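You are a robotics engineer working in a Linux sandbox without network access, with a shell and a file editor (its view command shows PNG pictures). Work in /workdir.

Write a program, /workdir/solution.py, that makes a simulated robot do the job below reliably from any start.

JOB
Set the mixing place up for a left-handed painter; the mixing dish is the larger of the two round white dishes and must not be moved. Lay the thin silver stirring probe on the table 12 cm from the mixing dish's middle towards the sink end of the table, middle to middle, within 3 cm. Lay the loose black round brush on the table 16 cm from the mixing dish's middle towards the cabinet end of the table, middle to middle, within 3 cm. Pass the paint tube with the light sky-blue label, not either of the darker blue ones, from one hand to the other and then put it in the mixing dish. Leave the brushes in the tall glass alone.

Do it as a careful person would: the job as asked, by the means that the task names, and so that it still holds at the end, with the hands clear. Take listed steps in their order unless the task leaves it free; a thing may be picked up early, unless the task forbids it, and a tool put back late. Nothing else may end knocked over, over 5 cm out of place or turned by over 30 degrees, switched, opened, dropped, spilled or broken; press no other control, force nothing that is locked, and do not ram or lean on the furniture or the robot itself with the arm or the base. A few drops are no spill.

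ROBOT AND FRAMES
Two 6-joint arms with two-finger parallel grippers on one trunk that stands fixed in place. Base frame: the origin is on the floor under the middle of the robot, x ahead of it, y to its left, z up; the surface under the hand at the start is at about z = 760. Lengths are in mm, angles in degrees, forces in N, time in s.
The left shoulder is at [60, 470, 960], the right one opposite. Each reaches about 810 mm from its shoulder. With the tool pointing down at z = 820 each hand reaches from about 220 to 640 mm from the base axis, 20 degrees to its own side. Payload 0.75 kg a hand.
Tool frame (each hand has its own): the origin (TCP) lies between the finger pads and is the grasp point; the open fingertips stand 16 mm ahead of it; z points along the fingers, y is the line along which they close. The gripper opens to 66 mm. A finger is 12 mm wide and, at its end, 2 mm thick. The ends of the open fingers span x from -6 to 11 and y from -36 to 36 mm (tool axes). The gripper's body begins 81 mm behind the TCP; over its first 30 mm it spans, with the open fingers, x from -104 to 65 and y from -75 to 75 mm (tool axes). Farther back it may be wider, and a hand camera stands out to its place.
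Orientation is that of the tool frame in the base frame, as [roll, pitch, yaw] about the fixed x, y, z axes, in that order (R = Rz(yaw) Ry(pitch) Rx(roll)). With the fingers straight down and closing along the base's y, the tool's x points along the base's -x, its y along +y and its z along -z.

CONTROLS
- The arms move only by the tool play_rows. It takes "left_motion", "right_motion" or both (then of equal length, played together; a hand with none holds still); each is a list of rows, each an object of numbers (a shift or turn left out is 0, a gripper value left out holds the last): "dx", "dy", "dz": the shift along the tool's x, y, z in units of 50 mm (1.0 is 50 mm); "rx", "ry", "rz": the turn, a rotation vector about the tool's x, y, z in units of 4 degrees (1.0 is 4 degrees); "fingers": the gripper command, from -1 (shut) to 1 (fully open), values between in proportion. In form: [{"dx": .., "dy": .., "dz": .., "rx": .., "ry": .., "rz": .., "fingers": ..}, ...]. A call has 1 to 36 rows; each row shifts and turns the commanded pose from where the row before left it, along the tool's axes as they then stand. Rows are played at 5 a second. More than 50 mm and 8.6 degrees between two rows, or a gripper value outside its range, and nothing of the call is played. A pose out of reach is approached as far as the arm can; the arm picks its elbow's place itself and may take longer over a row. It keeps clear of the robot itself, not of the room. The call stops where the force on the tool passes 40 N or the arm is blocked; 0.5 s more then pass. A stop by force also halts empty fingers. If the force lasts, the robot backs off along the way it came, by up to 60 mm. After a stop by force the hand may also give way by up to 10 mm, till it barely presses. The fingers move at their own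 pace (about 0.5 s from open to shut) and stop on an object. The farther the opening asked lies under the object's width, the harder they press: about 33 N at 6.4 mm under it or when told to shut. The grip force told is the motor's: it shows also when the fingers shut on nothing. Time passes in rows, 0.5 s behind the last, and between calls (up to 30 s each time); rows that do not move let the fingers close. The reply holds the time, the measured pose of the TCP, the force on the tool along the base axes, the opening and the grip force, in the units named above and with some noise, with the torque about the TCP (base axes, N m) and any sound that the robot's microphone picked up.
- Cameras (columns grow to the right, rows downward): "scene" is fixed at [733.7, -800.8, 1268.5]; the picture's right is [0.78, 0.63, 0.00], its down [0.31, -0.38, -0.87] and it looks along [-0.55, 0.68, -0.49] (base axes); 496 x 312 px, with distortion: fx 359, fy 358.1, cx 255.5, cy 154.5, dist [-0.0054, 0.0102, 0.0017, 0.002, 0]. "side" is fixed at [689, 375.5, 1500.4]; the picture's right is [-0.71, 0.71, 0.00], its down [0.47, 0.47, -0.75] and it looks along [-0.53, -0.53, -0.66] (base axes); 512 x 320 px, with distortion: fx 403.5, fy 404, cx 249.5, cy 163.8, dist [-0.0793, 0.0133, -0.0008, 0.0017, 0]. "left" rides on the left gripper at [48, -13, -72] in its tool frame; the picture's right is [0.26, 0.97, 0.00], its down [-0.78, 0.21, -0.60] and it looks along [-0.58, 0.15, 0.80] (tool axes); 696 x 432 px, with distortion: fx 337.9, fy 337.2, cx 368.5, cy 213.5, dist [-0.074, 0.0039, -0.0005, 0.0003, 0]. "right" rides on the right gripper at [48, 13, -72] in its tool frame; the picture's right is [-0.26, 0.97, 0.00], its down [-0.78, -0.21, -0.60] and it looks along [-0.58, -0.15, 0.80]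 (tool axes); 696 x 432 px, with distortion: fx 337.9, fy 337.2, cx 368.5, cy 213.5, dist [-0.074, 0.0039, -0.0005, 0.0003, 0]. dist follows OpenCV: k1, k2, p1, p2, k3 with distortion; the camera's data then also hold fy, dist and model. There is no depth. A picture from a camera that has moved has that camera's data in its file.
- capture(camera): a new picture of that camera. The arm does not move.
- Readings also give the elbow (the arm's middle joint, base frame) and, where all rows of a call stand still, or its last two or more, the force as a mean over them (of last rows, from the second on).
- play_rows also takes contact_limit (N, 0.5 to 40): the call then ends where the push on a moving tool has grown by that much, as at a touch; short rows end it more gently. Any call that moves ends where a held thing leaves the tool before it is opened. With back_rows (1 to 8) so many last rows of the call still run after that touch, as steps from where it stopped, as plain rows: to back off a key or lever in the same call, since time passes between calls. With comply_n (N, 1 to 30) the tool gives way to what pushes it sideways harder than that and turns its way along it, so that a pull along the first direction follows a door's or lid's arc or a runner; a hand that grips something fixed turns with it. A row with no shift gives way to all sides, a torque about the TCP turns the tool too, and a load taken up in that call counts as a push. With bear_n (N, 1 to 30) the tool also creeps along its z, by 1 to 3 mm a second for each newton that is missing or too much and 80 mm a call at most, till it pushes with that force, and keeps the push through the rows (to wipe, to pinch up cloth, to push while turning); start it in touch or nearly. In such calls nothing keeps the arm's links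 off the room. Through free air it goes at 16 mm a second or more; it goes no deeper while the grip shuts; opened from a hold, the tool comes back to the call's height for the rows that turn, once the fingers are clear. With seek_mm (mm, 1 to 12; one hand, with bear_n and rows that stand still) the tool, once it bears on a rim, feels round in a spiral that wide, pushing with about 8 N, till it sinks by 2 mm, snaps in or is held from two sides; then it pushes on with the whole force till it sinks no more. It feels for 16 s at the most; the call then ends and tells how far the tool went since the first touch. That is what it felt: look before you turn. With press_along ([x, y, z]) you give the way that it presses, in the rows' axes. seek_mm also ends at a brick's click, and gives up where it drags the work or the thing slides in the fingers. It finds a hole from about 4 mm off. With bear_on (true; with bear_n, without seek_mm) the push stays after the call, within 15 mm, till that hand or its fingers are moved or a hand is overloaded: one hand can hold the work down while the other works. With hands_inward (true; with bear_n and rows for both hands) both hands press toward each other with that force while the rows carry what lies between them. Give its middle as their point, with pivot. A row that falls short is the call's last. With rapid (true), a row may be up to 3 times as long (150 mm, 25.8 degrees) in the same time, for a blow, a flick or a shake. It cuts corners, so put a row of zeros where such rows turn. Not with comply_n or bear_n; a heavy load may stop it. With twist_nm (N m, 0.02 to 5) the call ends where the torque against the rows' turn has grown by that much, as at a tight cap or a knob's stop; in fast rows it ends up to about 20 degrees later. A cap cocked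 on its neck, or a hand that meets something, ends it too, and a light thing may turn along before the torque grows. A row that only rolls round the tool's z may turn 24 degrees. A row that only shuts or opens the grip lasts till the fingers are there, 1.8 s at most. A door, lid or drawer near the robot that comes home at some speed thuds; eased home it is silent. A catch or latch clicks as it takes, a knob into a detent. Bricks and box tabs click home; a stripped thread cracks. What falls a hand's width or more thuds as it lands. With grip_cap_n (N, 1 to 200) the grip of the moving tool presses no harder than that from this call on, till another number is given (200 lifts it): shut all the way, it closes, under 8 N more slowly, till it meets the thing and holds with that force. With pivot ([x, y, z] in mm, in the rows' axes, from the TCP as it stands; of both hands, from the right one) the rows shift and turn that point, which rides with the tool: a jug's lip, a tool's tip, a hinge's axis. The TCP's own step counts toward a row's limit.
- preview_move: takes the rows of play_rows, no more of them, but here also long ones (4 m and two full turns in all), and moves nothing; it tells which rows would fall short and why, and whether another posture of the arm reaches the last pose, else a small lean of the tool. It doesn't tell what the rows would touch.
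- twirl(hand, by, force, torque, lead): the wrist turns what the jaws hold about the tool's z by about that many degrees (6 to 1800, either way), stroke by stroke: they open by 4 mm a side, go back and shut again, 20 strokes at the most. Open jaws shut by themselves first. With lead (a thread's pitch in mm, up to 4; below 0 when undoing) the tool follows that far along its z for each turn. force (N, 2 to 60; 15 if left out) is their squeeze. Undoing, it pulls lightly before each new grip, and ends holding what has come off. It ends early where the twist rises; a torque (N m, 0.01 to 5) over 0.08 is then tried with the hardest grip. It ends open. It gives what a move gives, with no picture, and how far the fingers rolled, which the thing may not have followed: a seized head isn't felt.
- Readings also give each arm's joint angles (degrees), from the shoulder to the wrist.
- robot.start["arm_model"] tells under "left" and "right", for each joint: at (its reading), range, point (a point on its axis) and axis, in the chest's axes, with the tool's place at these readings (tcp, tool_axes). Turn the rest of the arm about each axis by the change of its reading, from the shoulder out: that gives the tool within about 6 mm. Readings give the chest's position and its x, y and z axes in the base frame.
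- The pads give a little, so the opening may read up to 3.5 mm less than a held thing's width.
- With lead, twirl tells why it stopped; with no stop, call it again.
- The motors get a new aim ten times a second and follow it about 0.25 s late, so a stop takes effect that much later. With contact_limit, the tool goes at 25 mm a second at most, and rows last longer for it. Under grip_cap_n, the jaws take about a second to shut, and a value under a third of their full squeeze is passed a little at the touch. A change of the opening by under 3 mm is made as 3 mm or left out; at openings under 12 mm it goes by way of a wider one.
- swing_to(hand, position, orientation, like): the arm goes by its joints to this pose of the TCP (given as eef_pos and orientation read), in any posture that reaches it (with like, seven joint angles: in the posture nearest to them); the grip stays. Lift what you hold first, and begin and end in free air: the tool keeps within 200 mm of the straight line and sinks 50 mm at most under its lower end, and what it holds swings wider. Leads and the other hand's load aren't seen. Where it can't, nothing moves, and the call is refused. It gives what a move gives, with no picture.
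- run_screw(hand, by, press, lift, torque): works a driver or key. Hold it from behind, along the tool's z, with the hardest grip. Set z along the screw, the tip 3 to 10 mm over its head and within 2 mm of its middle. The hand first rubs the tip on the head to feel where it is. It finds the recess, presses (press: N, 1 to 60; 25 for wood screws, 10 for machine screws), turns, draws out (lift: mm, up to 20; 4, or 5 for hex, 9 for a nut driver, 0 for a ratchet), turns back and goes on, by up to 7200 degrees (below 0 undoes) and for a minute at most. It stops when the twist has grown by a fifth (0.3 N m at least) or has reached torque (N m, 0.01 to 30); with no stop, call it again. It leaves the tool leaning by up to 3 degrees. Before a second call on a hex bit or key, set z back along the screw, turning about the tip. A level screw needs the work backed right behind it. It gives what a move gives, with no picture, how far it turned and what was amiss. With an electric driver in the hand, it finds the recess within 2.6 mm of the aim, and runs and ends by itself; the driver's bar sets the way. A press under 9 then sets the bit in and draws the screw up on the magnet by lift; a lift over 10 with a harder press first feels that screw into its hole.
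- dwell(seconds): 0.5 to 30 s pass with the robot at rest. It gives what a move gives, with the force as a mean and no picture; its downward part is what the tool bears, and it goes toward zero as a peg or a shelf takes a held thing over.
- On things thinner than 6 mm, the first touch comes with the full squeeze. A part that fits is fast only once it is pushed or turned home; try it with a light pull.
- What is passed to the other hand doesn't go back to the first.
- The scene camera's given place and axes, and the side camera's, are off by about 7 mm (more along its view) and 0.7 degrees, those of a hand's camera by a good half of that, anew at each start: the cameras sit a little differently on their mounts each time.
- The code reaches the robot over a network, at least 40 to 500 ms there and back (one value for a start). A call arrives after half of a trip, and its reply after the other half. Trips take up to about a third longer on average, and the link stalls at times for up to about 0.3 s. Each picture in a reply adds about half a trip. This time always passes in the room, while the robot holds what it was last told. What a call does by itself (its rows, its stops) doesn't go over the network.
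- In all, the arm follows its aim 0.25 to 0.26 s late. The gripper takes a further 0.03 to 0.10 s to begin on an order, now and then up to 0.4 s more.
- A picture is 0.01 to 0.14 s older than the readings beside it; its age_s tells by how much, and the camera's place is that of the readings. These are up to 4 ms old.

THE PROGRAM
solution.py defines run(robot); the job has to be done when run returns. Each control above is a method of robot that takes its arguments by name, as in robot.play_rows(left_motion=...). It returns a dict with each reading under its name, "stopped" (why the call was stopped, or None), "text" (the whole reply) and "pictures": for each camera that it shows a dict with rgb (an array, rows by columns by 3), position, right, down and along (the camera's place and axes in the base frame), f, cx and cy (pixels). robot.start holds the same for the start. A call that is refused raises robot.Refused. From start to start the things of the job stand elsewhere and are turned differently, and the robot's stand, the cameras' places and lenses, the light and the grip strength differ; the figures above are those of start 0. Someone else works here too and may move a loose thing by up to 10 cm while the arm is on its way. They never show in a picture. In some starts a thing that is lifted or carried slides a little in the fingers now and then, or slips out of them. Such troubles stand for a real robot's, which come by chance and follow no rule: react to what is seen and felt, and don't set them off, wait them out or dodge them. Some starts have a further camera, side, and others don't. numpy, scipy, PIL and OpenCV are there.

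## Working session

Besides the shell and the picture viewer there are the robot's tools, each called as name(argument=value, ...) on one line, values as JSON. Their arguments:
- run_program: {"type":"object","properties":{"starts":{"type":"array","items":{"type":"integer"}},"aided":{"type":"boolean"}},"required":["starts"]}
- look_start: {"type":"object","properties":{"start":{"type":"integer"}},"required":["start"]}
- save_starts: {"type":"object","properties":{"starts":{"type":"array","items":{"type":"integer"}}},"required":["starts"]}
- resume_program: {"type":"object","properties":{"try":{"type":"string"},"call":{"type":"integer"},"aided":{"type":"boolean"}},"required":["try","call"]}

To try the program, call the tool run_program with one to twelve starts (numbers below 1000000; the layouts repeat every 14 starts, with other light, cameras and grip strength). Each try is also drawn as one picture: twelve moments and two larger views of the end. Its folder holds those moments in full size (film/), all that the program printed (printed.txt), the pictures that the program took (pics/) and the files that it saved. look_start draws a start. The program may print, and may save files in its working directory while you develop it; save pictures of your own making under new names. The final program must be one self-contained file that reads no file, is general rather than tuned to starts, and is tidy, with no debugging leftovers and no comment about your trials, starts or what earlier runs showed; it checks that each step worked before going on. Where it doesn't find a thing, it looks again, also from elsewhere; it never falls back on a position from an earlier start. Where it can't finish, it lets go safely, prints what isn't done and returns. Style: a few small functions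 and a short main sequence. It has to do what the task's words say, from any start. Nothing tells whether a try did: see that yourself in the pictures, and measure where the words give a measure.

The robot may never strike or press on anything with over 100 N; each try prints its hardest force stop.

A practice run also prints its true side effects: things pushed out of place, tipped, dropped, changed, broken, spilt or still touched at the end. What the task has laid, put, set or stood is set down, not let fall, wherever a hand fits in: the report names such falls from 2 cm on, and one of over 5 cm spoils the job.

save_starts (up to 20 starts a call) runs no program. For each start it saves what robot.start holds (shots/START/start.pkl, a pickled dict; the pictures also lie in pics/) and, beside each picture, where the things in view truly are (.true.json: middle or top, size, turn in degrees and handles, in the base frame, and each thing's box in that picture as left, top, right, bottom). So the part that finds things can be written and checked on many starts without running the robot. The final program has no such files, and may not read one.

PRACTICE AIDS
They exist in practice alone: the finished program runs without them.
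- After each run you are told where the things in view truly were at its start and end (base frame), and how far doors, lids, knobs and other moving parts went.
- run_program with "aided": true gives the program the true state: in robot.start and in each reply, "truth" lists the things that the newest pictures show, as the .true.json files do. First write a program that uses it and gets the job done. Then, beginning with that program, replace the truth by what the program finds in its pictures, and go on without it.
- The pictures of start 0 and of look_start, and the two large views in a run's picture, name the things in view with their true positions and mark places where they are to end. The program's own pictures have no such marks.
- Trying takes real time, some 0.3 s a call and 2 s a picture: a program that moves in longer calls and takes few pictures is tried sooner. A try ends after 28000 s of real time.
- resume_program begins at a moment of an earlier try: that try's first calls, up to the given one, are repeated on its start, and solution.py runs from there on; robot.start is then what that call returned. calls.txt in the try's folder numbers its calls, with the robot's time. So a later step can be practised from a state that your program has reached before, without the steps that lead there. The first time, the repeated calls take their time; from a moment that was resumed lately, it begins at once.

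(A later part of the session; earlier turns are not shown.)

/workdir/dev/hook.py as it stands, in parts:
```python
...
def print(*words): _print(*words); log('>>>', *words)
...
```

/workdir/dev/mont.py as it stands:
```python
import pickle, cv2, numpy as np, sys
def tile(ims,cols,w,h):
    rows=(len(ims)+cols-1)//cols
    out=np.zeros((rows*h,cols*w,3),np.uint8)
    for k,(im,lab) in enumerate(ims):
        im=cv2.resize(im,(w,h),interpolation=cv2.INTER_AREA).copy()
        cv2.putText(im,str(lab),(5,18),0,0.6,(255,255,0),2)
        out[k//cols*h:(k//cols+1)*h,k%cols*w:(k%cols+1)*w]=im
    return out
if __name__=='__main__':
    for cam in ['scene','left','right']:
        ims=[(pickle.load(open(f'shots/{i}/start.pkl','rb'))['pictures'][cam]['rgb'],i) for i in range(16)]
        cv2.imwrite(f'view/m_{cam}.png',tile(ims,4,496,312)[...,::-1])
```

run_program(starts=[400,401,402,403,404,405,406,407,408,409,410,411], aided=false)

```text
start 400: the program ran to its end; ended at 274 s after 155 calls; force stops 0; side effects: none; picture: runs/024_start400/film.png
truly, at the start (base frame, mm): stirring probe middle [464.0, -165.0, 764.0], turned 0.0 degrees; painting table middle [600.0, -500.0, 380.0], turned -90.0 degrees; round brush middle [455.0, -315.0, 764.0], turned 0.0 degrees; cerulean blue tube middle [325.0, -292.0, 768.0], turned -155.0 degrees; mixing dish middle [374.0, 24.0, 773.0], turned -90.0 degrees; cerulean blue tube cap middle [341.0, -325.0, 770.0], turned -155.0 degrees; arylide yellow deep half pan middle [567.0, -383.0, 765.0], turned 4.0 degrees; quinacridone burnt orange half pan middle [564.0, -425.0, 765.0], turned -56.0 degrees; arylide yellow deep tube middle [624.0, -387.0, 768.0], turned -105.0 degrees; flat brush middle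 [666.0, -200.0, 764.0], turned 88.0 degrees; naphthol red half pan middle [558.0, -470.0, 765.0], turned -92.0 degrees; quinacridone burnt orange tube middle [617.0, -428.0, 768.0], turned -97.0 degrees; alizarin crimson half pan middle [558.0, -491.0, 765.0], turned -91.0 degrees; quinacridone red tube middle [614.0, -450.0, 768.0], turned -97.0 degrees; arylide yellow deep tube cap middle [660.0, -396.0, 771.0], turned -105.0 degrees; naphthol red tube middle [612.0, -473.0, 768.0], turned -96.0 degrees
truly, at the end (base frame, mm): stirring probe middle [377.0, 145.0, 763.0], turned 0.0 degrees; painting table middle [600.0, -500.0, 380.0], turned -90.0 degrees; round brush middle [375.0, -139.0, 764.0], turned 0.0 degrees; cerulean blue tube middle [376.0, 23.0, 777.0], turned -145.0 degrees; mixing dish middle [374.0, 24.0, 773.0], turned -90.0 degrees; sponge middle [570.0, 397.0, 926.0]; cerulean blue tube cap middle [355.0, 53.0, 776.0], turned -145.0 degrees; arylide yellow deep half pan middle [567.0, -383.0, 765.0], turned 4.0 degrees; quinacridone gold half pan middle [548.0, -440.0, 765.0], turned 12.0 degrees; quinacridone burnt orange half pan middle [564.0, -425.0, 765.0], turned -56.0 degrees; quinacridone red half pan middle [566.0, -451.0, 765.0], turned -98.0 degrees; naphthol red half pan middle [558.0, -470.0, 765.0], turned -92.0 degrees; mister button middle [695.0, 190.0, 871.0], slid to -0.0 (shut 0.0, open 6.0); alizarin crimson half pan middle [558.0, -491.0, 765.0], turned -91.0 degrees; mister pump head middle [695.0, 190.0, 813.0], turned -90.0 degrees; arylide yellow deep tube middle [624.0, -387.0, 768.0], turned -105.0 degrees
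truly, parts that move: mister button slides from 0 (shut) to 6 (open) mm: -0 at the start, -0 to -0 on the way, -0 at the end
The mixing place is set up.

start 401: the program ran to its end; ended at 284 s after 156 calls; force stops 0; side effects: none; picture: runs/024_start401/film.png
truly, at the start (base frame, mm): stirring probe middle [471.0, -238.0, 764.0], turned 0.0 degrees; painting table middle [600.0, -500.0, 380.0], turned -90.0 degrees; round brush middle [423.0, -471.0, 764.0], turned 0.0 degrees; cerulean blue tube middle [228.0, -363.0, 768.0], turned 123.0 degrees; mixing dish middle [371.0, -80.0, 773.0], turned -90.0 degrees; quinacridone gold half pan middle [548.0, -440.0, 765.0], turned 12.0 degrees; naphthol red half pan middle [558.0, -470.0, 765.0], turned -92.0 degrees; quinacridone burnt orange half pan middle [564.0, -425.0, 765.0], turned -56.0 degrees; quinacridone red half pan middle [566.0, -451.0, 765.0], turned -98.0 degrees; alizarin crimson half pan middle [558.0, -491.0, 765.0], turned -91.0 degrees; arylide yellow deep half pan middle [567.0, -383.0, 765.0], turned 4.0 degrees; ultramarine blue half pan middle [557.0, -518.0, 765.0], turned -84.0 degrees; french ultramarine half pan middle [553.0, -542.0, 765.0], turned -84.0 degrees; quinacridone gold tube middle [534.0, -594.0, 766.0], turned 3.0 degrees; sap green half pan middle [555.0, -562.0, 765.0], turned -92.0 degrees; quinacridone red tube middle [614.0, -450.0, 768.0], turned -97.0 degrees
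truly, at the end (base frame, mm): stirring probe middle [371.0, 41.0, 763.0], turned 0.0 degrees; painting table middle [600.0, -500.0, 380.0], turned -90.0 degrees; round brush middle [369.0, -245.0, 764.0], turned 0.0 degrees; cerulean blue tube middle [371.0, -77.0, 777.0], turned -150.0 degrees; mixing dish middle [370.0, -78.0, 773.0], turned -89.0 degrees; quinacridone gold half pan middle [548.0, -440.0, 765.0], turned 12.0 degrees; arylide yellow deep half pan middle [567.0, -383.0, 765.0], turned 4.0 degrees; sponge middle [570.0, 397.0, 926.0]; quinacridone burnt orange half pan middle [564.0, -425.0, 765.0], turned -56.0 degrees; quinacridone red half pan middle [566.0, -451.0, 765.0], turned -98.0 degrees; naphthol red half pan middle [558.0, -470.0, 765.0], turned -92.0 degrees; alizarin crimson half pan middle [558.0, -491.0, 765.0], turned -91.0 degrees; ultramarine blue half pan middle [557.0, -518.0, 765.0], turned -84.0 degrees; french ultramarine half pan middle [553.0, -542.0, 765.0], turned -84.0 degrees; arylide yellow deep tube middle [624.0, -387.0, 768.0], turned -105.0 degrees; quinacridone burnt orange tube middle [617.0, -428.0, 768.0], turned -97.0 degrees
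truly, parts that move: mister button slides from 0 (shut) to 6 (open) mm: -0 at the start, -0 to -0 on the way, -0 at the end; fan vanes turns from 0 (shut) to 180 (open) degrees: 0 at the start, 0 to 0 on the way, 0 at the end
The mixing place is set up.

start 402: the program ran to its end; ended at 388 s after 241 calls; force stops 1, the hardest at 40 N; side effects: none; picture: runs/024_start402/film.png
truly, at the start (base frame, mm): stirring probe middle [335.0, -187.0, 764.0], turned 0.0 degrees; painting table middle [600.0, -500.0, 380.0], turned -90.0 degrees; round brush middle [335.0, -280.0, 764.0], turned 0.0 degrees; cerulean blue tube middle [228.0, -332.0, 768.0], turned 47.0 degrees; mixing dish middle [315.0, 18.0, 773.0], turned -90.0 degrees; cerulean blue tube cap middle [201.0, -307.0, 770.0], turned 47.0 degrees; mister button middle [695.0, 190.0, 871.0], slid to -0.0 (shut 0.0, open 6.0); mister pump head middle [695.0, 190.0, 813.0], turned -90.0 degrees; sponge middle [570.0, 397.0, 926.0]; water mister middle [695.0, 190.0, 808.0], turned -90.0 degrees; arylide yellow deep half pan middle [567.0, -383.0, 765.0], turned 4.0 degrees; quinacridone gold half pan middle [548.0, -440.0, 765.0], turned 12.0 degrees; quinacridone burnt orange half pan middle [564.0, -425.0, 765.0], turned -56.0 degrees; quinacridone red half pan middle [566.0, -451.0, 765.0], turned -98.0 degrees; arylide yellow deep tube middle [624.0, -387.0, 768.0], turned -105.0 degrees; flat brush middle [666.0, -200.0, 764.0], turned 88.0 degrees
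truly, at the end (base frame, mm): stirring probe middle [314.0, 139.0, 763.0], turned -1.0 degrees; painting table middle [600.0, -500.0, 380.0], turned -90.0 degrees; round brush middle [311.0, -146.0, 764.0], turned 45.0 degrees; cerulean blue tube middle [317.0, 16.0, 777.0], turned -154.0 degrees; mixing dish middle [315.0, 18.0, 773.0], turned -90.0 degrees; sponge middle [570.0, 397.0, 926.0]; cerulean blue tube cap middle [300.0, 50.0, 776.0], turned -154.0 degrees; arylide yellow deep half pan middle [567.0, -383.0, 765.0], turned 4.0 degrees; quinacridone gold half pan middle [548.0, -440.0, 765.0], turned 12.0 degrees; quinacridone burnt orange half pan middle [564.0, -425.0, 765.0], turned -56.0 degrees; quinacridone red half pan middle [566.0, -451.0, 765.0], turned -98.0 degrees; arylide yellow deep tube middle [624.0, -387.0, 768.0], turned -105.0 degrees
truly, parts that move: mister button slides from 0 (shut) to 6 (open) mm: -0 at the start, -0 to -0 on the way, -0 at the end; fan speed dial turns from 0 (shut) to 120 (open) degrees: 0 at the start, 0 to 0 on the way, 0 at the end; fan vanes turns from 0 (shut) to 180 (open) degrees: 0 at the start, 0 to 0 on the way, 0 at the end
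round brush: the round brush is no longer where it was
sky-blue tube: the second hand missed the tube
The mixing place is set up.

start 403: the program ran to its end; ended at 266 s after 176 calls; force stops 0; side effects: none; picture: runs/024_start403/film.png
truly, at the start (base frame, mm): stirring probe middle [443.0, -167.0, 764.0], turned 0.0 degrees; painting table middle [600.0, -400.0, 380.0], turned -90.0 degrees; round brush middle [350.0, -217.0, 764.0], turned 0.0 degrees; cerulean blue tube middle [249.0, -298.0, 768.0], turned 35.0 degrees; mixing dish middle [435.0, 69.0, 773.0], turned -90.0 degrees; cerulean blue tube cap middle [227.0, -268.0, 770.0], turned 35.0 degrees; arylide yellow deep half pan middle [567.0, -283.0, 765.0], turned 4.0 degrees; quinacridone gold half pan middle [548.0, -340.0, 765.0], turned 12.0 degrees; quinacridone burnt orange half pan middle [564.0, -325.0, 765.0], turned -55.0 degrees; quinacridone red half pan middle [566.0, -350.0, 765.0], turned -98.0 degrees; naphthol red half pan middle [558.0, -370.0, 765.0], turned -92.0 degrees; arylide yellow deep tube middle [624.0, -286.0, 768.0], turned -105.0 degrees; alizarin crimson half pan middle [558.0, -391.0, 765.0], turned -91.0 degrees; quinacridone burnt orange tube middle [617.0, -328.0, 768.0], turned -97.0 degrees; quinacridone red tube middle [614.0, -350.0, 768.0], turned -97.0 degrees; naphthol red tube middle [612.0, -372.0, 768.0], turned -96.0 degrees
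truly, at the end (base frame, mm): stirring probe middle [426.0, 188.0, 763.0], turned 0.0 degrees; painting table middle [600.0, -400.0, 380.0], turned -90.0 degrees; round brush middle [435.0, -95.0, 764.0], turned 0.0 degrees; cerulean blue tube middle [437.0, 66.0, 776.0], turned -135.0 degrees; mixing dish middle [435.0, 69.0, 773.0], turned -90.0 degrees; sponge middle [570.0, 497.0, 926.0]; cerulean blue tube cap middle [411.0, 93.0, 775.0], turned -135.0 degrees; mister button middle [695.0, 290.0, 871.0], slid to -0.0 (shut 0.0, open 6.0); mister pump head middle [695.0, 290.0, 813.0], turned -90.0 degrees; quinacridone gold half pan middle [548.0, -340.0, 765.0], turned 12.0 degrees; quinacridone burnt orange half pan middle [564.0, -325.0, 765.0], turned -55.0 degrees; arylide yellow deep half pan middle [567.0, -283.0, 765.0], turned 4.0 degrees; naphthol red half pan middle [558.0, -370.0, 765.0], turned -92.0 degrees; water mister middle [695.0, 290.0, 808.0], turned -90.0 degrees; quinacridone red half pan middle [566.0, -350.0, 765.0], turned -98.0 degrees; alizarin crimson half pan middle [558.0, -391.0, 765.0], turned -91.0 degrees
truly, parts that move: mister button slides from 0 (shut) to 6 (open) mm: -0 at the start, -0 to -0 on the way, -0 at the end; palette tin lid turns from 0 (shut) to 182 (open) degrees: 182 at the start, 182 to 182 on the way, 182 at the end
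stirring probe: the fingers missed the stirring probe
The mixing place is set up.

start 404: the program ran to its end; ended at 289 s after 193 calls; force stops 0; side effects: none; picture: runs/024_start404/film.png
truly, at the start (base frame, mm): stirring probe middle [422.0, -149.0, 764.0], turned 0.0 degrees; painting table middle [600.0, -450.0, 380.0], turned -90.0 degrees; round brush middle [315.0, -251.0, 764.0], turned 0.0 degrees; cerulean blue tube middle [287.0, -193.0, 768.0], turned 157.0 degrees; mixing dish middle [418.0, 53.0, 773.0], turned -90.0 degrees; arylide yellow deep half pan middle [567.0, -333.0, 765.0], turned 4.0 degrees; quinacridone gold half pan middle [548.0, -390.0, 765.0], turned 12.0 degrees; quinacridone burnt orange half pan middle [564.0, -375.0, 765.0], turned -56.0 degrees; quinacridone red half pan middle [566.0, -401.0, 765.0], turned -98.0 degrees; naphthol red half pan middle [558.0, -420.0, 765.0], turned -92.0 degrees; arylide yellow deep tube middle [624.0, -337.0, 768.0], turned -105.0 degrees; alizarin crimson half pan middle [558.0, -441.0, 765.0], turned -91.0 degrees; quinacridone burnt orange tube middle [617.0, -378.0, 768.0], turned -97.0 degrees; flat brush middle [666.0, -150.0, 764.0], turned 88.0 degrees; quinacridone red tube middle [614.0, -400.0, 768.0], turned -97.0 degrees; ultramarine blue half pan middle [557.0, -468.0, 765.0], turned -84.0 degrees
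truly, at the end (base frame, mm): stirring probe middle [484.0, 109.0, 763.0], turned 0.0 degrees; painting table middle [600.0, -450.0, 380.0], turned -90.0 degrees; round brush middle [488.0, -171.0, 764.0], turned 0.0 degrees; cerulean blue tube middle [489.0, -10.0, 777.0], turned -138.0 degrees; mixing dish middle [487.0, -9.0, 773.0], turned -88.0 degrees; sponge middle [570.0, 447.0, 926.0]; arylide yellow deep half pan middle [567.0, -333.0, 765.0], turned 4.0 degrees; quinacridone gold half pan middle [548.0, -390.0, 765.0], turned 12.0 degrees; quinacridone burnt orange half pan middle [564.0, -375.0, 765.0], turned -56.0 degrees; quinacridone red half pan middle [566.0, -401.0, 765.0], turned -98.0 degrees; naphthol red half pan middle [558.0, -420.0, 765.0], turned -92.0 degrees; arylide yellow deep tube middle [624.0, -337.0, 768.0], turned -105.0 degrees; alizarin crimson half pan middle [558.0, -441.0, 765.0], turned -91.0 degrees; quinacridone burnt orange tube middle [617.0, -378.0, 768.0], turned -97.0 degrees; quinacridone red tube middle [614.0, -400.0, 768.0], turned -97.0 degrees; mister button middle [695.0, 240.0, 871.0], slid to -0.0 (shut 0.0, open 6.0)
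truly, parts that move: mister button slides from 0 (shut) to 6 (open) mm: -0 at the start, -0 to -0 on the way, -0 at the end
stirring probe: the mixing dish has been moved
The mixing place is set up.

start 405: the program ran to its end; ended at 271 s after 156 calls; force stops 0; side effects: none; picture: runs/024_start405/film.png
truly, at the start (base frame, mm): stirring probe middle [397.0, -260.0, 764.0], turned 0.0 degrees; painting table middle [650.0, -500.0, 380.0], turned -90.0 degrees; round brush middle [330.0, -523.0, 764.0], turned 0.0 degrees; cerulean blue tube middle [484.0, -254.0, 768.0], turned -14.0 degrees; mixing dish middle [468.0, -2.0, 773.0], turned -90.0 degrees; cerulean blue tube cap middle [493.0, -218.0, 770.0], turned -14.0 degrees
truly, at the end (base frame, mm): stirring probe middle [467.0, 119.0, 763.0], turned 180.0 degrees; painting table middle [650.0, -500.0, 380.0], turned -90.0 degrees; round brush middle [466.0, -165.0, 764.0], turned -1.0 degrees; cerulean blue tube middle [471.0, -4.0, 776.0], turned -138.0 degrees; mixing dish middle [468.0, -2.0, 773.0], turned -90.0 degrees; sponge middle [620.0, 397.0, 926.0]; arylide yellow deep half pan middle [617.0, -383.0, 765.0], turned 4.0 degrees; quinacridone gold half pan middle [598.0, -440.0, 765.0], turned 12.0 degrees; quinacridone burnt orange half pan middle [614.0, -425.0, 765.0], turned -55.0 degrees; quinacridone red half pan middle [616.0, -450.0, 765.0], turned -98.0 degrees; naphthol red half pan middle [608.0, -470.0, 765.0], turned -92.0 degrees; cerulean blue tube cap middle [446.0, 23.0, 773.0], turned -138.0 degrees; arylide yellow deep tube middle [674.0, -386.0, 768.0], turned -105.0 degrees; alizarin crimson half pan middle [608.0, -491.0, 765.0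], turned -91.0 degrees; mister button middle [745.0, 190.0, 871.0], slid to -0.0 (shut 0.0, open 6.0); quinacridone burnt orange tube middle [667.0, -428.0, 768.0], turned -97.0 degrees
truly, parts that move: mister button slides from 0 (shut) to 6 (open) mm: -0 at the start, -0 to -0 on the way, -0 at the end
The mixing place is set up.

start 406: the program ran to its end; ended at 234 s after 158 calls; force stops 0; side effects: none; picture: runs/024_start406/film.png
truly, at the start (base frame, mm): stirring probe middle [365.0, -151.0, 764.0], turned 0.0 degrees; painting table middle [600.0, -500.0, 380.0], turned -90.0 degrees; round brush middle [334.0, -480.0, 764.0], turned 0.0 degrees; cerulean blue tube middle [479.0, -298.0, 768.0], turned -102.0 degrees; mixing dish middle [326.0, -37.0, 773.0], turned -90.0 degrees; cerulean blue tube cap middle [515.0, -306.0, 770.0], turned -102.0 degrees; arylide yellow deep half pan middle [567.0, -383.0, 765.0], turned 4.0 degrees; quinacridone gold half pan middle [548.0, -440.0, 765.0], turned 12.0 degrees; quinacridone burnt orange half pan middle [564.0, -425.0, 765.0], turned -55.0 degrees; quinacridone red half pan middle [566.0, -450.0, 765.0], turned -98.0 degrees; naphthol red half pan middle [558.0, -470.0, 765.0], turned -92.0 degrees; alizarin crimson half pan middle [558.0, -491.0, 765.0], turned -91.0 degrees; ultramarine blue half pan middle [557.0, -518.0, 765.0], turned -84.0 degrees; arylide yellow deep tube middle [624.0, -386.0, 768.0], turned -105.0 degrees; quinacridone burnt orange tube middle [617.0, -428.0, 768.0], turned -97.0 degrees; french ultramarine half pan middle [553.0, -542.0, 765.0], turned -84.0 degrees
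truly, at the end (base frame, mm): stirring probe middle [326.0, 85.0, 763.0], turned 1.0 degrees; painting table middle [600.0, -500.0, 380.0], turned -90.0 degrees; round brush middle [327.0, -200.0, 764.0], turned -14.0 degrees; cerulean blue tube middle [333.0, -44.0, 780.0], turned -150.0 degrees; mixing dish middle [326.0, -37.0, 773.0], turned -90.0 degrees; sponge middle [570.0, 397.0, 926.0]; arylide yellow deep half pan middle [567.0, -383.0, 765.0], turned 4.0 degrees; cerulean blue tube cap middle [315.0, -13.0, 773.0], turned -150.0 degrees; quinacridone gold half pan middle [548.0, -440.0, 765.0], turned 12.0 degrees; quinacridone burnt orange half pan middle [564.0, -425.0, 765.0], turned -55.0 degrees; quinacridone red half pan middle [566.0, -450.0, 765.0], turned -98.0 degrees; naphthol red half pan middle [558.0, -470.0, 765.0], turned -92.0 degrees; alizarin crimson half pan middle [558.0, -491.0, 765.0], turned -91.0 degrees; ultramarine blue half pan middle [557.0, -518.0, 765.0], turned -84.0 degrees; arylide yellow deep tube middle [624.0, -386.0, 768.0], turned -105.0 degrees; quinacridone burnt orange tube middle [617.0, -428.0, 768.0], turned -97.0 degrees
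truly, parts that move: mister button slides from 0 (shut) to 6 (open) mm: -0 at the start, -0 to -0 on the way, -0 at the end; fan speed dial turns from 0 (shut) to 120 (open) degrees: 0 at the start, 0 to 0 on the way, 0 at the end; fan vanes turns from 0 (shut) to 180 (open) degrees: 0 at the start, 0 to 0 on the way, 0 at the end
The mixing place is set up.

start 407: the program ran to its end; ended at 240 s after 157 calls; force stops 0; side effects: none; picture: runs/024_start407/film.png
truly, at the start (base frame, mm): stirring probe middle [423.0, -211.0, 764.0], turned 0.0 degrees; painting table middle [600.0, -450.0, 380.0], turned -90.0 degrees; round brush middle [431.0, -389.0, 764.0], turned 0.0 degrees; cerulean blue tube middle [406.0, -281.0, 768.0], turned 106.0 degrees; mixing dish middle [429.0, -56.0, 773.0], turned -90.0 degrees; cerulean blue tube cap middle [370.0, -292.0, 770.0], turned 106.0 degrees; quinacridone gold half pan middle [548.0, -390.0, 765.0], turned 12.0 degrees; quinacridone burnt orange half pan middle [564.0, -375.0, 765.0], turned -56.0 degrees; naphthol red half pan middle [558.0, -420.0, 765.0], turned -92.0 degrees; quinacridone red half pan middle [566.0, -401.0, 765.0], turned -98.0 degrees; arylide yellow deep half pan middle [567.0, -333.0, 765.0], turned 4.0 degrees; alizarin crimson half pan middle [558.0, -441.0, 765.0], turned -91.0 degrees; ultramarine blue half pan middle [557.0, -468.0, 765.0], turned -84.0 degrees; french ultramarine half pan middle [553.0, -492.0, 765.0], turned -84.0 degrees; quinacridone gold tube middle [534.0, -544.0, 766.0], turned 3.0 degrees; sap green half pan middle [555.0, -512.0, 765.0], turned -92.0 degrees
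truly, at the end (base frame, mm): stirring probe middle [428.0, 66.0, 763.0], turned 0.0 degrees; painting table middle [600.0, -450.0, 380.0], turned -90.0 degrees; round brush middle [429.0, -217.0, 764.0], turned 0.0 degrees; cerulean blue tube middle [431.0, -54.0, 781.0], turned -155.0 degrees; mixing dish middle [429.0, -56.0, 773.0], turned -90.0 degrees; quinacridone gold half pan middle [548.0, -390.0, 765.0], turned 12.0 degrees; arylide yellow deep half pan middle [567.0, -333.0, 765.0], turned 4.0 degrees; quinacridone burnt orange half pan middle [564.0, -375.0, 765.0], turned -56.0 degrees; sponge middle [570.0, 447.0, 926.0]; quinacridone red half pan middle [566.0, -401.0, 765.0], turned -98.0 degrees; naphthol red half pan middle [558.0, -420.0, 765.0], turned -92.0 degrees; alizarin crimson half pan middle [558.0, -441.0, 765.0], turned -91.0 degrees; ultramarine blue half pan middle [557.0, -468.0, 765.0], turned -84.0 degrees; quinacridone burnt orange tube middle [617.0, -378.0, 768.0], turned -97.0 degrees; arylide yellow deep tube middle [624.0, -337.0, 768.0], turned -105.0 degrees; quinacridone red tube middle [614.0, -400.0, 768.0], turned -97.0 degrees
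truly, parts that move: mister button slides from 0 (shut) to 6 (open) mm: -0 at the start, -0 to -0 on the way, -0 at the end
The mixing place is set up.

start 408: the program ran to its end; ended at 239 s after 155 calls; force stops 0; side effects: none; picture: runs/024_start408/film.png
truly, at the start (base frame, mm): stirring probe middle [506.0, -148.0, 764.0], turned 0.0 degrees; painting table middle [600.0, -500.0, 380.0], turned -90.0 degrees; round brush middle [384.0, -376.0, 764.0], turned 0.0 degrees; cerulean blue tube middle [390.0, -284.0, 768.0], turned -30.0 degrees; mixing dish middle [321.0, 8.0, 773.0], turned -90.0 degrees; cerulean blue tube cap middle [409.0, -252.0, 770.0], turned -30.0 degrees; arylide yellow deep half pan middle [567.0, -383.0, 765.0], turned 4.0 degrees; quinacridone gold half pan middle [548.0, -440.0, 765.0], turned 12.0 degrees; quinacridone burnt orange half pan middle [564.0, -425.0, 765.0], turned -55.0 degrees; quinacridone red half pan middle [566.0, -450.0, 765.0], turned -98.0 degrees; arylide yellow deep tube middle [624.0, -386.0, 768.0], turned -105.0 degrees; naphthol red half pan middle [558.0, -470.0, 765.0], turned -92.0 degrees; quinacridone burnt orange tube middle [617.0, -428.0, 768.0], turned -97.0 degrees; alizarin crimson half pan middle [558.0, -491.0, 765.0], turned -91.0 degrees; flat brush middle [666.0, -200.0, 764.0], turned 88.0 degrees; quinacridone red tube middle [614.0, -450.0, 768.0], turned -97.0 degrees
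truly, at the end (base frame, mm): stirring probe middle [321.0, 130.0, 763.0], turned 0.0 degrees; painting table middle [600.0, -500.0, 380.0], turned -90.0 degrees; round brush middle [320.0, -155.0, 764.0], turned -30.0 degrees; cerulean blue tube middle [322.0, 5.0, 777.0], turned -152.0 degrees; mixing dish middle [321.0, 8.0, 773.0], turned -90.0 degrees; sponge middle [570.0, 397.0, 926.0]; cerulean blue tube cap middle [305.0, 38.0, 775.0], turned -152.0 degrees; arylide yellow deep half pan middle [567.0, -383.0, 765.0], turned 4.0 degrees; quinacridone gold half pan middle [548.0, -440.0, 765.0], turned 12.0 degrees; quinacridone burnt orange half pan middle [564.0, -425.0, 765.0], turned -55.0 degrees; quinacridone red half pan middle [566.0, -450.0, 765.0], turned -98.0 degrees; naphthol red half pan middle [558.0, -470.0, 765.0], turned -92.0 degrees; alizarin crimson half pan middle [558.0, -491.0, 765.0], turned -91.0 degrees; ultramarine blue half pan middle [557.0, -518.0, 765.0], turned -84.0 degrees; arylide yellow deep tube middle [624.0, -386.0, 768.0], turned -105.0 degrees; quinacridone burnt orange tube middle [617.0, -428.0, 768.0], turned -97.0 degrees
truly, parts that move: mister button slides from 0 (shut) to 6 (open) mm: -0 at the start, -0 to -0 on the way, -0 at the end
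The mixing place is set up.

start 409: the program ran to its end; ended at 233 s after 157 calls; force stops 0; side effects: none; picture: runs/024_start409/film.png
truly, at the start (base frame, mm): stirring probe middle [468.0, -179.0, 764.0], turned 0.0 degrees; painting table middle [650.0, -550.0, 380.0], turned -90.0 degrees; round brush middle [425.0, -472.0, 764.0], turned 0.0 degrees; cerulean blue tube middle [402.0, -543.0, 768.0], turned -156.0 degrees; mixing dish middle [416.0, -44.0, 773.0], turned -90.0 degrees; sponge middle [620.0, 347.0, 926.0]; cerulean blue tube cap middle [417.0, -577.0, 770.0], turned -156.0 degrees; mister button middle [745.0, 140.0, 871.0], slid to -0.0 (shut 0.0, open 6.0); mister pump head middle [745.0, 140.0, 813.0], turned -90.0 degrees
truly, at the end (base frame, mm): stirring probe middle [416.0, 78.0, 763.0], turned -179.0 degrees; painting table middle [650.0, -550.0, 380.0], turned -90.0 degrees; round brush middle [416.0, -205.0, 764.0], turned 1.0 degrees; cerulean blue tube middle [418.0, -46.0, 777.0], turned -147.0 degrees; mixing dish middle [416.0, -44.0, 773.0], turned -90.0 degrees; sponge middle [620.0, 347.0, 926.0]; arylide yellow deep half pan middle [617.0, -433.0, 765.0], turned 4.0 degrees; quinacridone gold half pan middle [598.0, -490.0, 765.0], turned 12.0 degrees; quinacridone burnt orange half pan middle [614.0, -475.0, 765.0], turned -55.0 degrees; cerulean blue tube cap middle [398.0, -14.0, 777.0], turned -147.0 degrees; quinacridone red half pan middle [616.0, -500.0, 765.0], turned -98.0 degrees; naphthol red half pan middle [608.0, -520.0, 765.0], turned -92.0 degrees; arylide yellow deep tube middle [674.0, -436.0, 768.0], turned -105.0 degrees; alizarin crimson half pan middle [608.0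, -541.0, 765.0], turned -91.0 degrees; quinacridone burnt orange tube middle [667.0, -478.0, 768.0], turned -97.0 degrees; quinacridone red tube middle [664.0, -500.0, 768.0], turned -97.0 degrees
truly, parts that move: mister button slides from 0 (shut) to 6 (open) mm: -0 at the start, -0 to -0 on the way, -0 at the end
The mixing place is set up.

start 410: the program ran to its end; ended at 333 s after 174 calls; force stops 0; side effects: none; picture: runs/024_start410/film.png
truly, at the start (base frame, mm): stirring probe middle [411.0, -276.0, 764.0], turned 0.0 degrees; painting table middle [600.0, -500.0, 380.0], turned -90.0 degrees; round brush middle [372.0, -516.0, 764.0], turned 0.0 degrees; cerulean blue tube middle [375.0, -444.0, 768.0], turned 176.0 degrees; mixing dish middle [476.0, 36.0, 773.0], turned -90.0 degrees; cerulean blue tube cap middle [372.0, -481.0, 770.0], turned 176.0 degrees; arylide yellow deep half pan middle [567.0, -383.0, 765.0], turned 4.0 degrees; quinacridone gold half pan middle [548.0, -440.0, 765.0], turned 12.0 degrees; quinacridone burnt orange half pan middle [564.0, -425.0, 765.0], turned -56.0 degrees; quinacridone red half pan middle [566.0, -451.0, 765.0], turned -98.0 degrees; naphthol red half pan middle [558.0, -470.0, 765.0], turned -92.0 degrees; alizarin crimson half pan middle [558.0, -491.0, 765.0], turned -91.0 degrees; ultramarine blue half pan middle [557.0, -518.0, 765.0], turned -84.0 degrees; arylide yellow deep tube middle [624.0, -387.0, 768.0], turned -105.0 degrees; quinacridone burnt orange tube middle [617.0, -428.0, 768.0], turned -97.0 degrees; quinacridone red tube middle [614.0, -450.0, 768.0], turned -97.0 degrees
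truly, at the end (base frame, mm): stirring probe middle [478.0, 158.0, 763.0], turned 0.0 degrees; painting table middle [600.0, -500.0, 380.0], turned -90.0 degrees; round brush middle [475.0, -126.0, 764.0], turned -1.0 degrees; cerulean blue tube middle [479.0, 33.0, 776.0], turned -136.0 degrees; mixing dish middle [476.0, 36.0, 773.0], turned -90.0 degrees; sponge middle [570.0, 397.0, 926.0]; mister button middle [695.0, 190.0, 871.0], slid to -0.0 (shut 0.0, open 6.0); arylide yellow deep half pan middle [567.0, -383.0, 765.0], turned 4.0 degrees; mister pump head middle [695.0, 190.0, 813.0], turned -90.0 degrees; cerulean blue tube cap middle [453.0, 60.0, 773.0], turned -136.0 degrees; quinacridone gold half pan middle [548.0, -440.0, 765.0], turned 12.0 degrees; quinacridone burnt orange half pan middle [564.0, -425.0, 765.0], turned -56.0 degrees; water mister middle [695.0, 190.0, 808.0], turned -90.0 degrees; quinacridone red half pan middle [566.0, -451.0, 765.0], turned -98.0 degrees; arylide yellow deep tube middle [624.0, -387.0, 768.0], turned -105.0 degrees; naphthol red half pan middle [558.0, -470.0, 765.0], turned -92.0 degrees
truly, parts that move: mister button slides from 0 (shut) to 6 (open) mm: -0 at the start, -0 to -0 on the way, -0 at the end; fan speed dial turns from 0 (shut) to 120 (open) degrees: 0 at the start, 0 to 0 on the way, 0 at the end
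stirring probe: the fingers missed the stirring probe
The mixing place is set up.

start 411: the program ran to its end; ended at 233 s after 157 calls; force stops 0; side effects: none; picture: runs/024_start411/film.png
truly, at the start (base frame, mm): stirring probe middle [464.0, -268.0, 763.0], turned 1.0 degrees; painting table middle [650.0, -550.0, 380.0], turned -90.0 degrees; round brush middle [450.0, -429.0, 764.0], turned 0.0 degrees; cerulean blue tube middle [455.0, -318.0, 768.0], turned -12.0 degrees; mixing dish middle [411.0, -99.0, 773.0], turned -90.0 degrees; cerulean blue tube cap middle [463.0, -282.0, 770.0], turned -12.0 degrees; quinacridone gold half pan middle [598.0, -490.0, 765.0], turned 12.0 degrees; arylide yellow deep half pan middle [617.0, -433.0, 765.0], turned 4.0 degrees; quinacridone burnt orange half pan middle [614.0, -475.0, 765.0], turned -56.0 degrees; naphthol red half pan middle [608.0, -520.0, 765.0], turned -92.0 degrees; quinacridone red half pan middle [616.0, -501.0, 765.0], turned -98.0 degrees; alizarin crimson half pan middle [608.0, -541.0, 765.0], turned -91.0 degrees
truly, at the end (base frame, mm): stirring probe middle [413.0, 18.0, 763.0], turned 0.0 degrees; painting table middle [650.0, -550.0, 380.0], turned -90.0 degrees; round brush middle [407.0, -260.0, 764.0], turned 16.0 degrees; cerulean blue tube middle [413.0, -102.0, 776.0], turned -148.0 degrees; mixing dish middle [411.0, -99.0, 773.0], turned -90.0 degrees; sponge middle [620.0, 347.0, 926.0]; arylide yellow deep half pan middle [617.0, -433.0, 765.0], turned 4.0 degrees; quinacridone gold half pan middle [598.0, -490.0, 765.0], turned 12.0 degrees; quinacridone burnt orange half pan middle [614.0, -475.0, 765.0], turned -56.0 degrees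; quinacridone red half pan middle [616.0, -501.0, 765.0], turned -98.0 degrees; naphthol red half pan middle [608.0, -520.0, 765.0], turned -92.0 degrees; alizarin crimson half pan middle [608.0, -541.0, 765.0], turned -91.0 degrees; cerulean blue tube cap middle [394.0, -70.0, 773.0], turned -148.0 degrees; arylide yellow deep tube middle [674.0, -437.0, 768.0], turned -105.0 degrees; ultramarine blue half pan middle [607.0, -568.0, 765.0], turned -84.0 degrees; quinacridone burnt orange tube middle [667.0, -478.0, 768.0], turned -97.0 degrees
truly, parts that move: mister button slides from 0 (shut) to 6 (open) mm: -0 at the start, -0 to -0 on the way, -0 at the end
The mixing place is set up.
```

```bash
cd /workdir; python - <<'EOF'
import numpy as np
R={400:((377,145),(375,-139),(376,23),(374,24),(374,24)),401:((371,41),(369,-245),(371,-77),(370,-78),(371,-80)),402:((314,139),(311,-146),(317,16),(315,18),(315,18)),
403:((426,188),(435,-95),(437,66),(435,69),(435,69)),404:((484,109),(488,-171),(489,-10),(487,-9),(418,53)),405:((467,119),(466,-165),(471,-4),(468,-2),(468,-2)),
406:((326,85),(327,-200),(333,-44),(326,-37),(326,-37)),407:((428,66),(429,-217),(431,-54),(429,-56),(429,-56)),408:((321,130),(320,-155),(322,5),(321,8),(321,8)),
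409:((416,78),(416,-205),(418,-46),(416,-44),(416,-44)),410:((478,158),(475,-126),(479,33),(476,36),(476,36)),411:((413,18),(407,-260),(413,-102),(411,-99),(411,-99))}
for s,v in R.items():
    p,b,t,d,d0=map(np.array,v)
    print(s,'probe %.0f brush %.0f tube %.0f dish moved %.0f'%(np.linalg.norm(p-d-(0,120)),np.linalg.norm(b-d-(0,-160)),np.linalg.norm(t-d),np.linalg.norm(d-d0)))
EOF
ls runs/024_start402 runs/024_start402/film; grep -n -i "stop" runs/024_start402/calls.txt | head; head -3 runs/024_start402/calls.txt; cat dev/calls.py | head -30
```

```text
400 probe 3 brush 3 tube 2 dish moved 0
401 probe 1 brush 7 tube 1 dish moved 2
402 probe 1 brush 6 tube 3 dish moved 0
403 probe 9 brush 4 tube 4 dish moved 0
404 probe 4 brush 2 tube 2 dish moved 93
405 probe 1 brush 4 tube 4 dish moved 0
406 probe 2 brush 3 tube 10 dish moved 0
407 probe 2 brush 1 tube 3 dish moved 0
408 probe 2 brush 3 tube 3 dish moved 0
409 probe 2 brush 1 tube 3 dish moved 0
410 probe 3 brush 2 tube 4 dish moved 0
411 probe 4 brush 4 tube 4 dish moved 0
runs/024_start402:
calls.txt
film
film.png
pics
printed.txt
solution.py

runs/024_start402/film:
00_0s.png
01_36s.png
02_53s.png
03_76s.png
04_93s.png
05_121s.png
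06_143s.png
07_178s.png
08_215s.png
09_270s.png
10_324s.png
11_388s.png
1 3.2 s play_rows
2 4.2 s play_rows
3 4.3 s capture
import pickle,sys,numpy as np
np.set_printoptions(precision=1,suppress=True,linewidth=200)
C=pickle.load(open(sys.argv[1]+'/calls.pkl','rb'))
lo,hi=(int(a) for a in sys.argv[2:4]) if len(sys.argv)>2 else (0,999)
for i,(n,k,r,p) in enumerate(C):
    if not lo<=i<hi: continue
    h='left' if 'left_motion' in k else 'right'
    if n!='play_rows': print(i,n,r['text'][:150]); continue
    rows=k[h+'_motion']; d=np.sum([[x.get(a,0)*50 for a in('dx','dy','dz')] for x in rows],0)
    print(i,f"t{r['t']:.0f} p{p}",h[0],len(rows),d,rows[0].get('fingers','') and round(rows[0]['fingers'],2),'G' if 'contact_limit' in k else '',np.array(r[h+'_eef_pos']),'F',np.array(r[h+'_ft_force']),'q',np.array(r[h+'_joint angles'])[[1,3,5]],r[h+'_finger_gap'],'STOP' if r['stopped'] else '')
```

View /workdir/runs/024_start402/film.png

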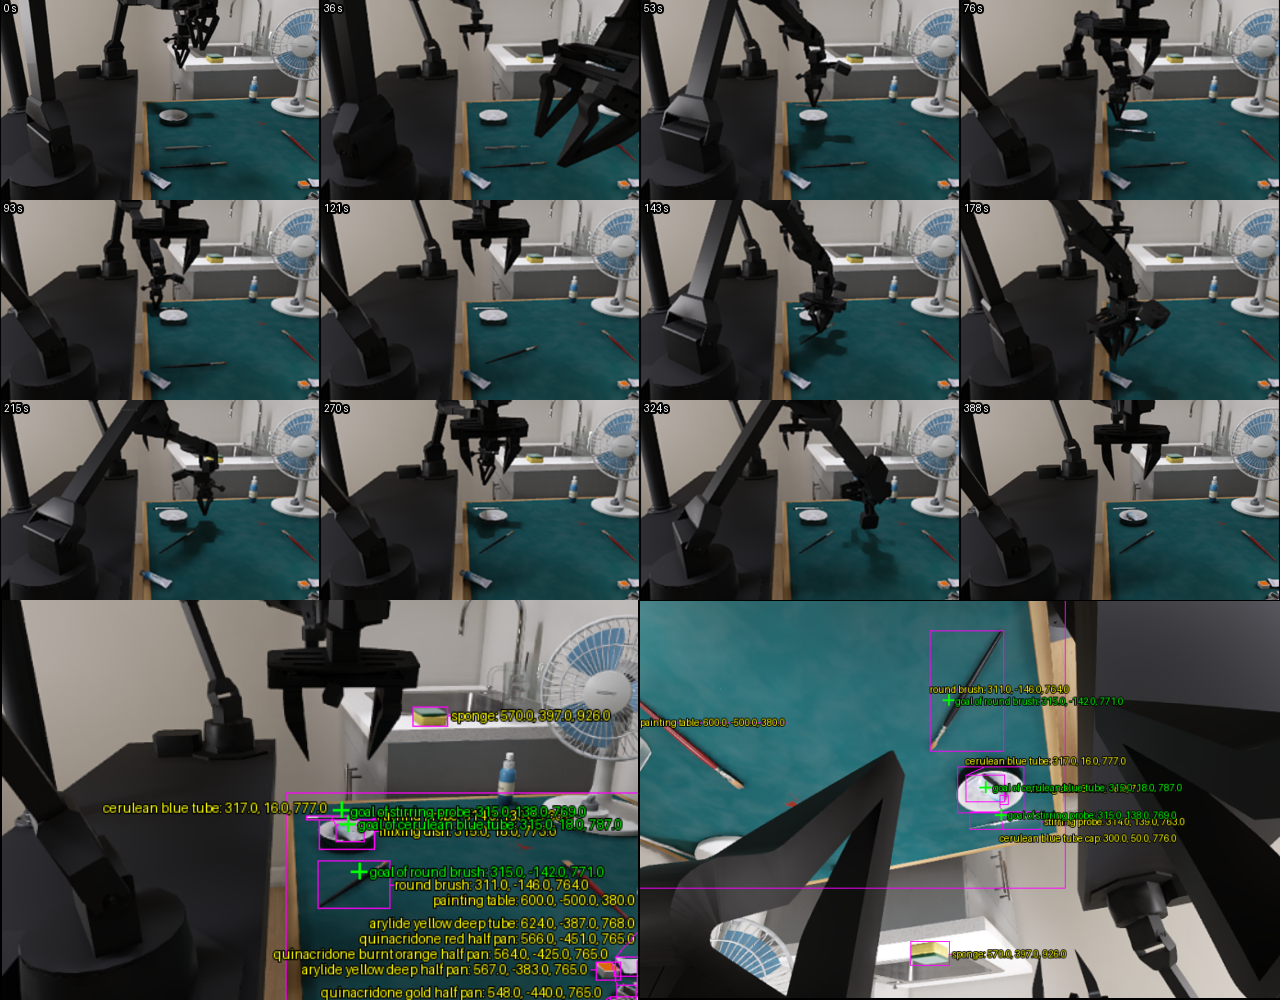

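View /workdir/runs/024_start404/film.png

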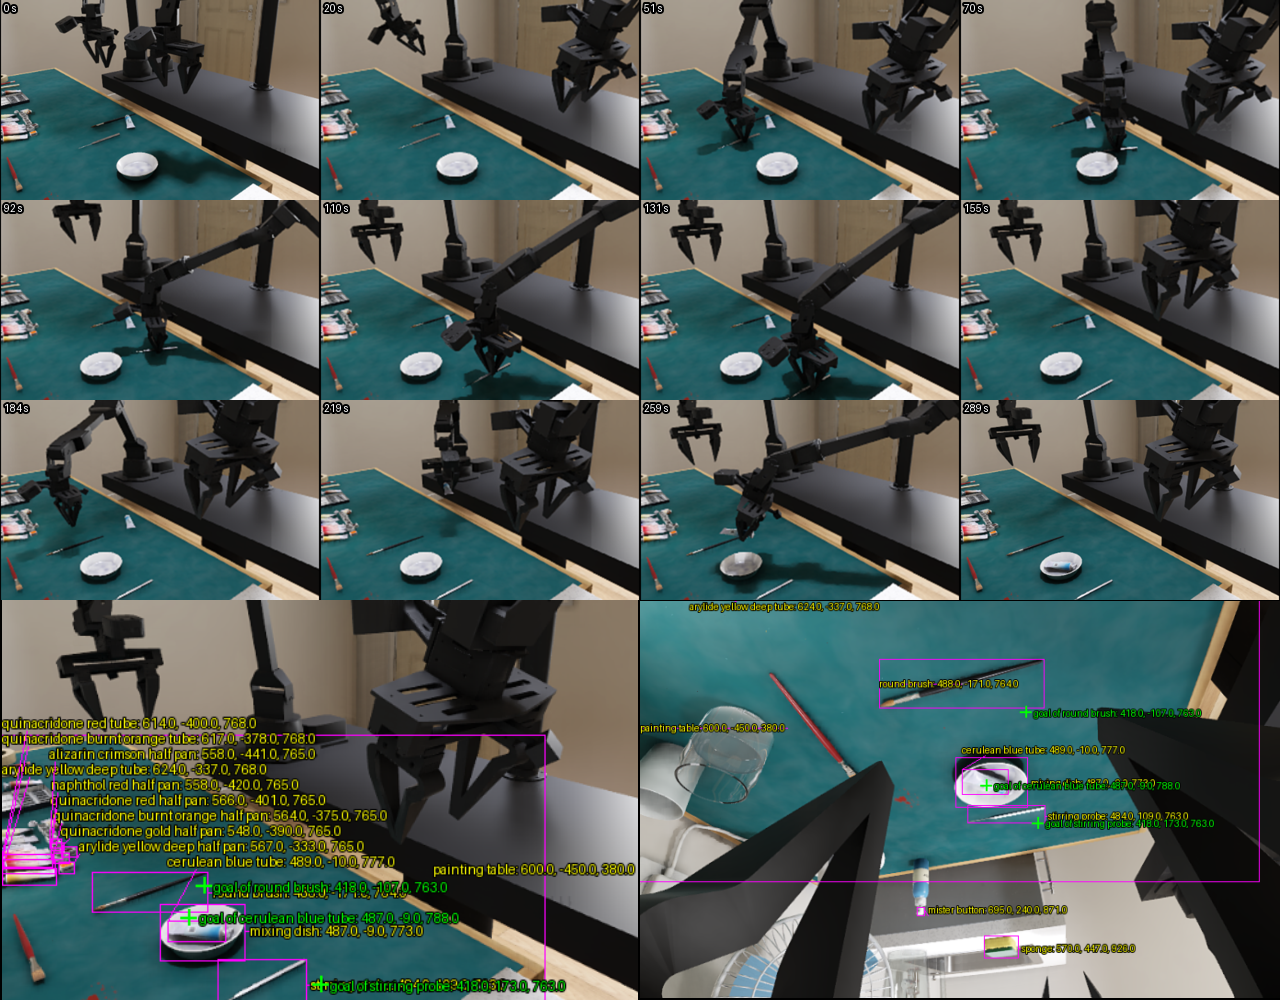

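```bash
cd /workdir; awk '$2>62 && $2<112' runs/024_start404/calls.txt; ls runs/024_start404/pics | grep png | tr '\n' ' '; echo; grep -l "dish has been moved" runs/*/printed.txt; cat dev/sheet.py
```

```text
40 63.0 s play_rows
41 63.9 s play_rows
42 64.8 s play_rows
43 66.4 s play_rows
44 67.7 s play_rows
45 68.6 s play_rows
46 69.7 s play_rows
47 70.7 s play_rows
48 72.0 s play_rows
49 73.3 s play_rows
50 74.2 s play_rows
51 79.8 s play_rows
52 79.9 s capture
53 83.4 s play_rows
54 83.6 s preview_move
55 86.1 s play_rows
56 87.0 s play_rows
57 87.1 s capture
58 88.8 s play_rows
59 89.9 s play_rows
60 91.8 s play_rows
61 92.7 s play_rows
62 93.7 s play_rows
63 94.8 s play_rows
64 96.1 s play_rows
65 98.0 s play_rows
66 99.1 s play_rows
67 100.0 s play_rows
68 100.1 s capture
69 104.0 s play_rows
70 106.2 s play_rows
71 107.0 s play_rows
72 107.9 s play_rows
73 109.0 s play_rows
74 109.9 s play_rows
75 110.8 s play_rows
000_left.png 000_right.png 000_scene.png 000_side.png 003_left.png 006_left.png 008_left.png 010_left.png 014_right.png 016_right.png 019_right.png 021_right.png 023_right.png 027_right.png 032_right.png 046_left.png 062_right.png 068_left.png 081_right.png 100_left.png 106_left.png 120_right.png 131_left.png 135_right.png 139_right.png 151_left.png 163_left.png 167_right.png 169_right.png 174_right.png 186_right.png 189_left.png 192_left.png 202_left.png 207_right.png 218_left.png 221_right.png 223_right.png 
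runs/014_start108/printed.txt
runs/019_start244/printed.txt
runs/024_start404/printed.txt
import sys; sys.path.insert(0,'/workdir/dev')
from mont import *
import os
d=sys.argv[1]; names=sys.argv[2:]
ims=[(cv2.imread(f'{d}/pics/{n}.png'),n) for n in names]
cv2.imwrite('view/sheet.png',tile(ims,3,522,324))
```

```bash
cd /workdir; awk '$2>170 && $2<300' runs/024_start402/calls.txt | tr '\n' ';'; ls runs/024_start402/pics | grep png | tr '\n' ' '; cat runs/024_start402/printed.txt
```

```text
122 170.1 s capture;123 171.8 s play_rows;124 172.6 s play_rows;125 174.4 s play_rows;126 175.1 s play_rows;127 176.0 s play_rows;128 176.9 s play_rows;129 178.1 s play_rows;130 179.4 s play_rows;131 182.4 s play_rows;132 183.2 s play_rows;133 183.2 s capture;134 189.8 s play_rows;135 189.8 s capture;136 192.0 s play_rows;137 192.0 s capture;138 194.1 s play_rows;139 195.8 s play_rows;140 196.6 s play_rows;141 197.8 s play_rows;142 199.4 s play_rows;143 200.8 s play_rows;144 201.5 s play_rows;145 207.1 s play_rows;146 215.1 s play_rows;147 216.1 s play_rows;148 217.0 s play_rows;149 218.0 s play_rows;150 219.8 s play_rows;151 220.6 s play_rows;152 221.6 s play_rows;153 222.5 s play_rows;154 223.7 s play_rows;155 224.7 s play_rows;156 225.5 s play_rows;157 228.1 s play_rows;158 231.3 s play_rows;159 231.4 s capture;160 235.9 s play_rows;161 238.3 s play_rows;162 238.3 s capture;163 242.2 s play_rows;164 242.3 s capture;165 247.1 s play_rows;166 247.1 s capture;167 252.4 s play_rows;168 252.5 s capture;169 255.8 s play_rows;170 256.0 s capture;171 260.9 s play_rows;172 260.9 s capture;173 265.5 s play_rows;174 268.7 s play_rows;175 268.8 s capture;176 270.0 s play_rows;177 270.1 s capture;178 271.9 s play_rows;179 272.0 s capture;180 273.3 s play_rows;181 273.4 s capture;182 281.2 s play_rows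;183 283.6 s play_rows;184 283.6 s capture;185 285.5 s play_rows;186 285.5 s capture;187 286.8 s play_rows;188 286.8 s capture;189 288.1 s play_rows;190 288.1 s capture;191 289.4 s play_rows;192 289.5 s capture;000_left.png 000_right.png 000_scene.png 000_side.png 003_left.png 006_left.png 008_left.png 010_left.png 014_right.png 016_right.png 019_right.png 021_right.png 023_right.png 027_right.png 032_right.png 045_left.png 057_right.png 063_left.png 077_right.png 088_left.png 092_right.png 096_right.png 102_left.png 106_right.png 111_right.png 122_left.png 135_left.png 139_right.png 141_right.png 146_right.png 158_right.png 161_left.png 163_left.png 188_left.png 191_right.png 194_right.png 196_right.png 198_right.png 201_right.png 203_right.png 206_left.png 209_left.png 211_left.png 213_left.png 216_right.png 219_right.png 221_right.png 223_right.png 225_right.png 230_right.png 242_right.png 244_left.png 246_left.png 256_left.png 260_right.png 271_left.png 274_right.png 278_left.png round brush: the round brush is no longer where it was
sky-blue tube: the second hand missed the tube
The mixing place is set up.
```

```bash
cd /workdir; python dev/sheet.py runs/024_start404 032_right 046_left 062_right 068_left 081_right 100_left; cp view/sheet.png view/s404.png; python dev/sheet.py runs/024_start402 146_right 158_right 161_left 163_left 188_left 191_right 194_right 196_right 198_right 201_right 203_right 206_left; cp view/sheet.png view/s402.png
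```

```text
(no output)
```

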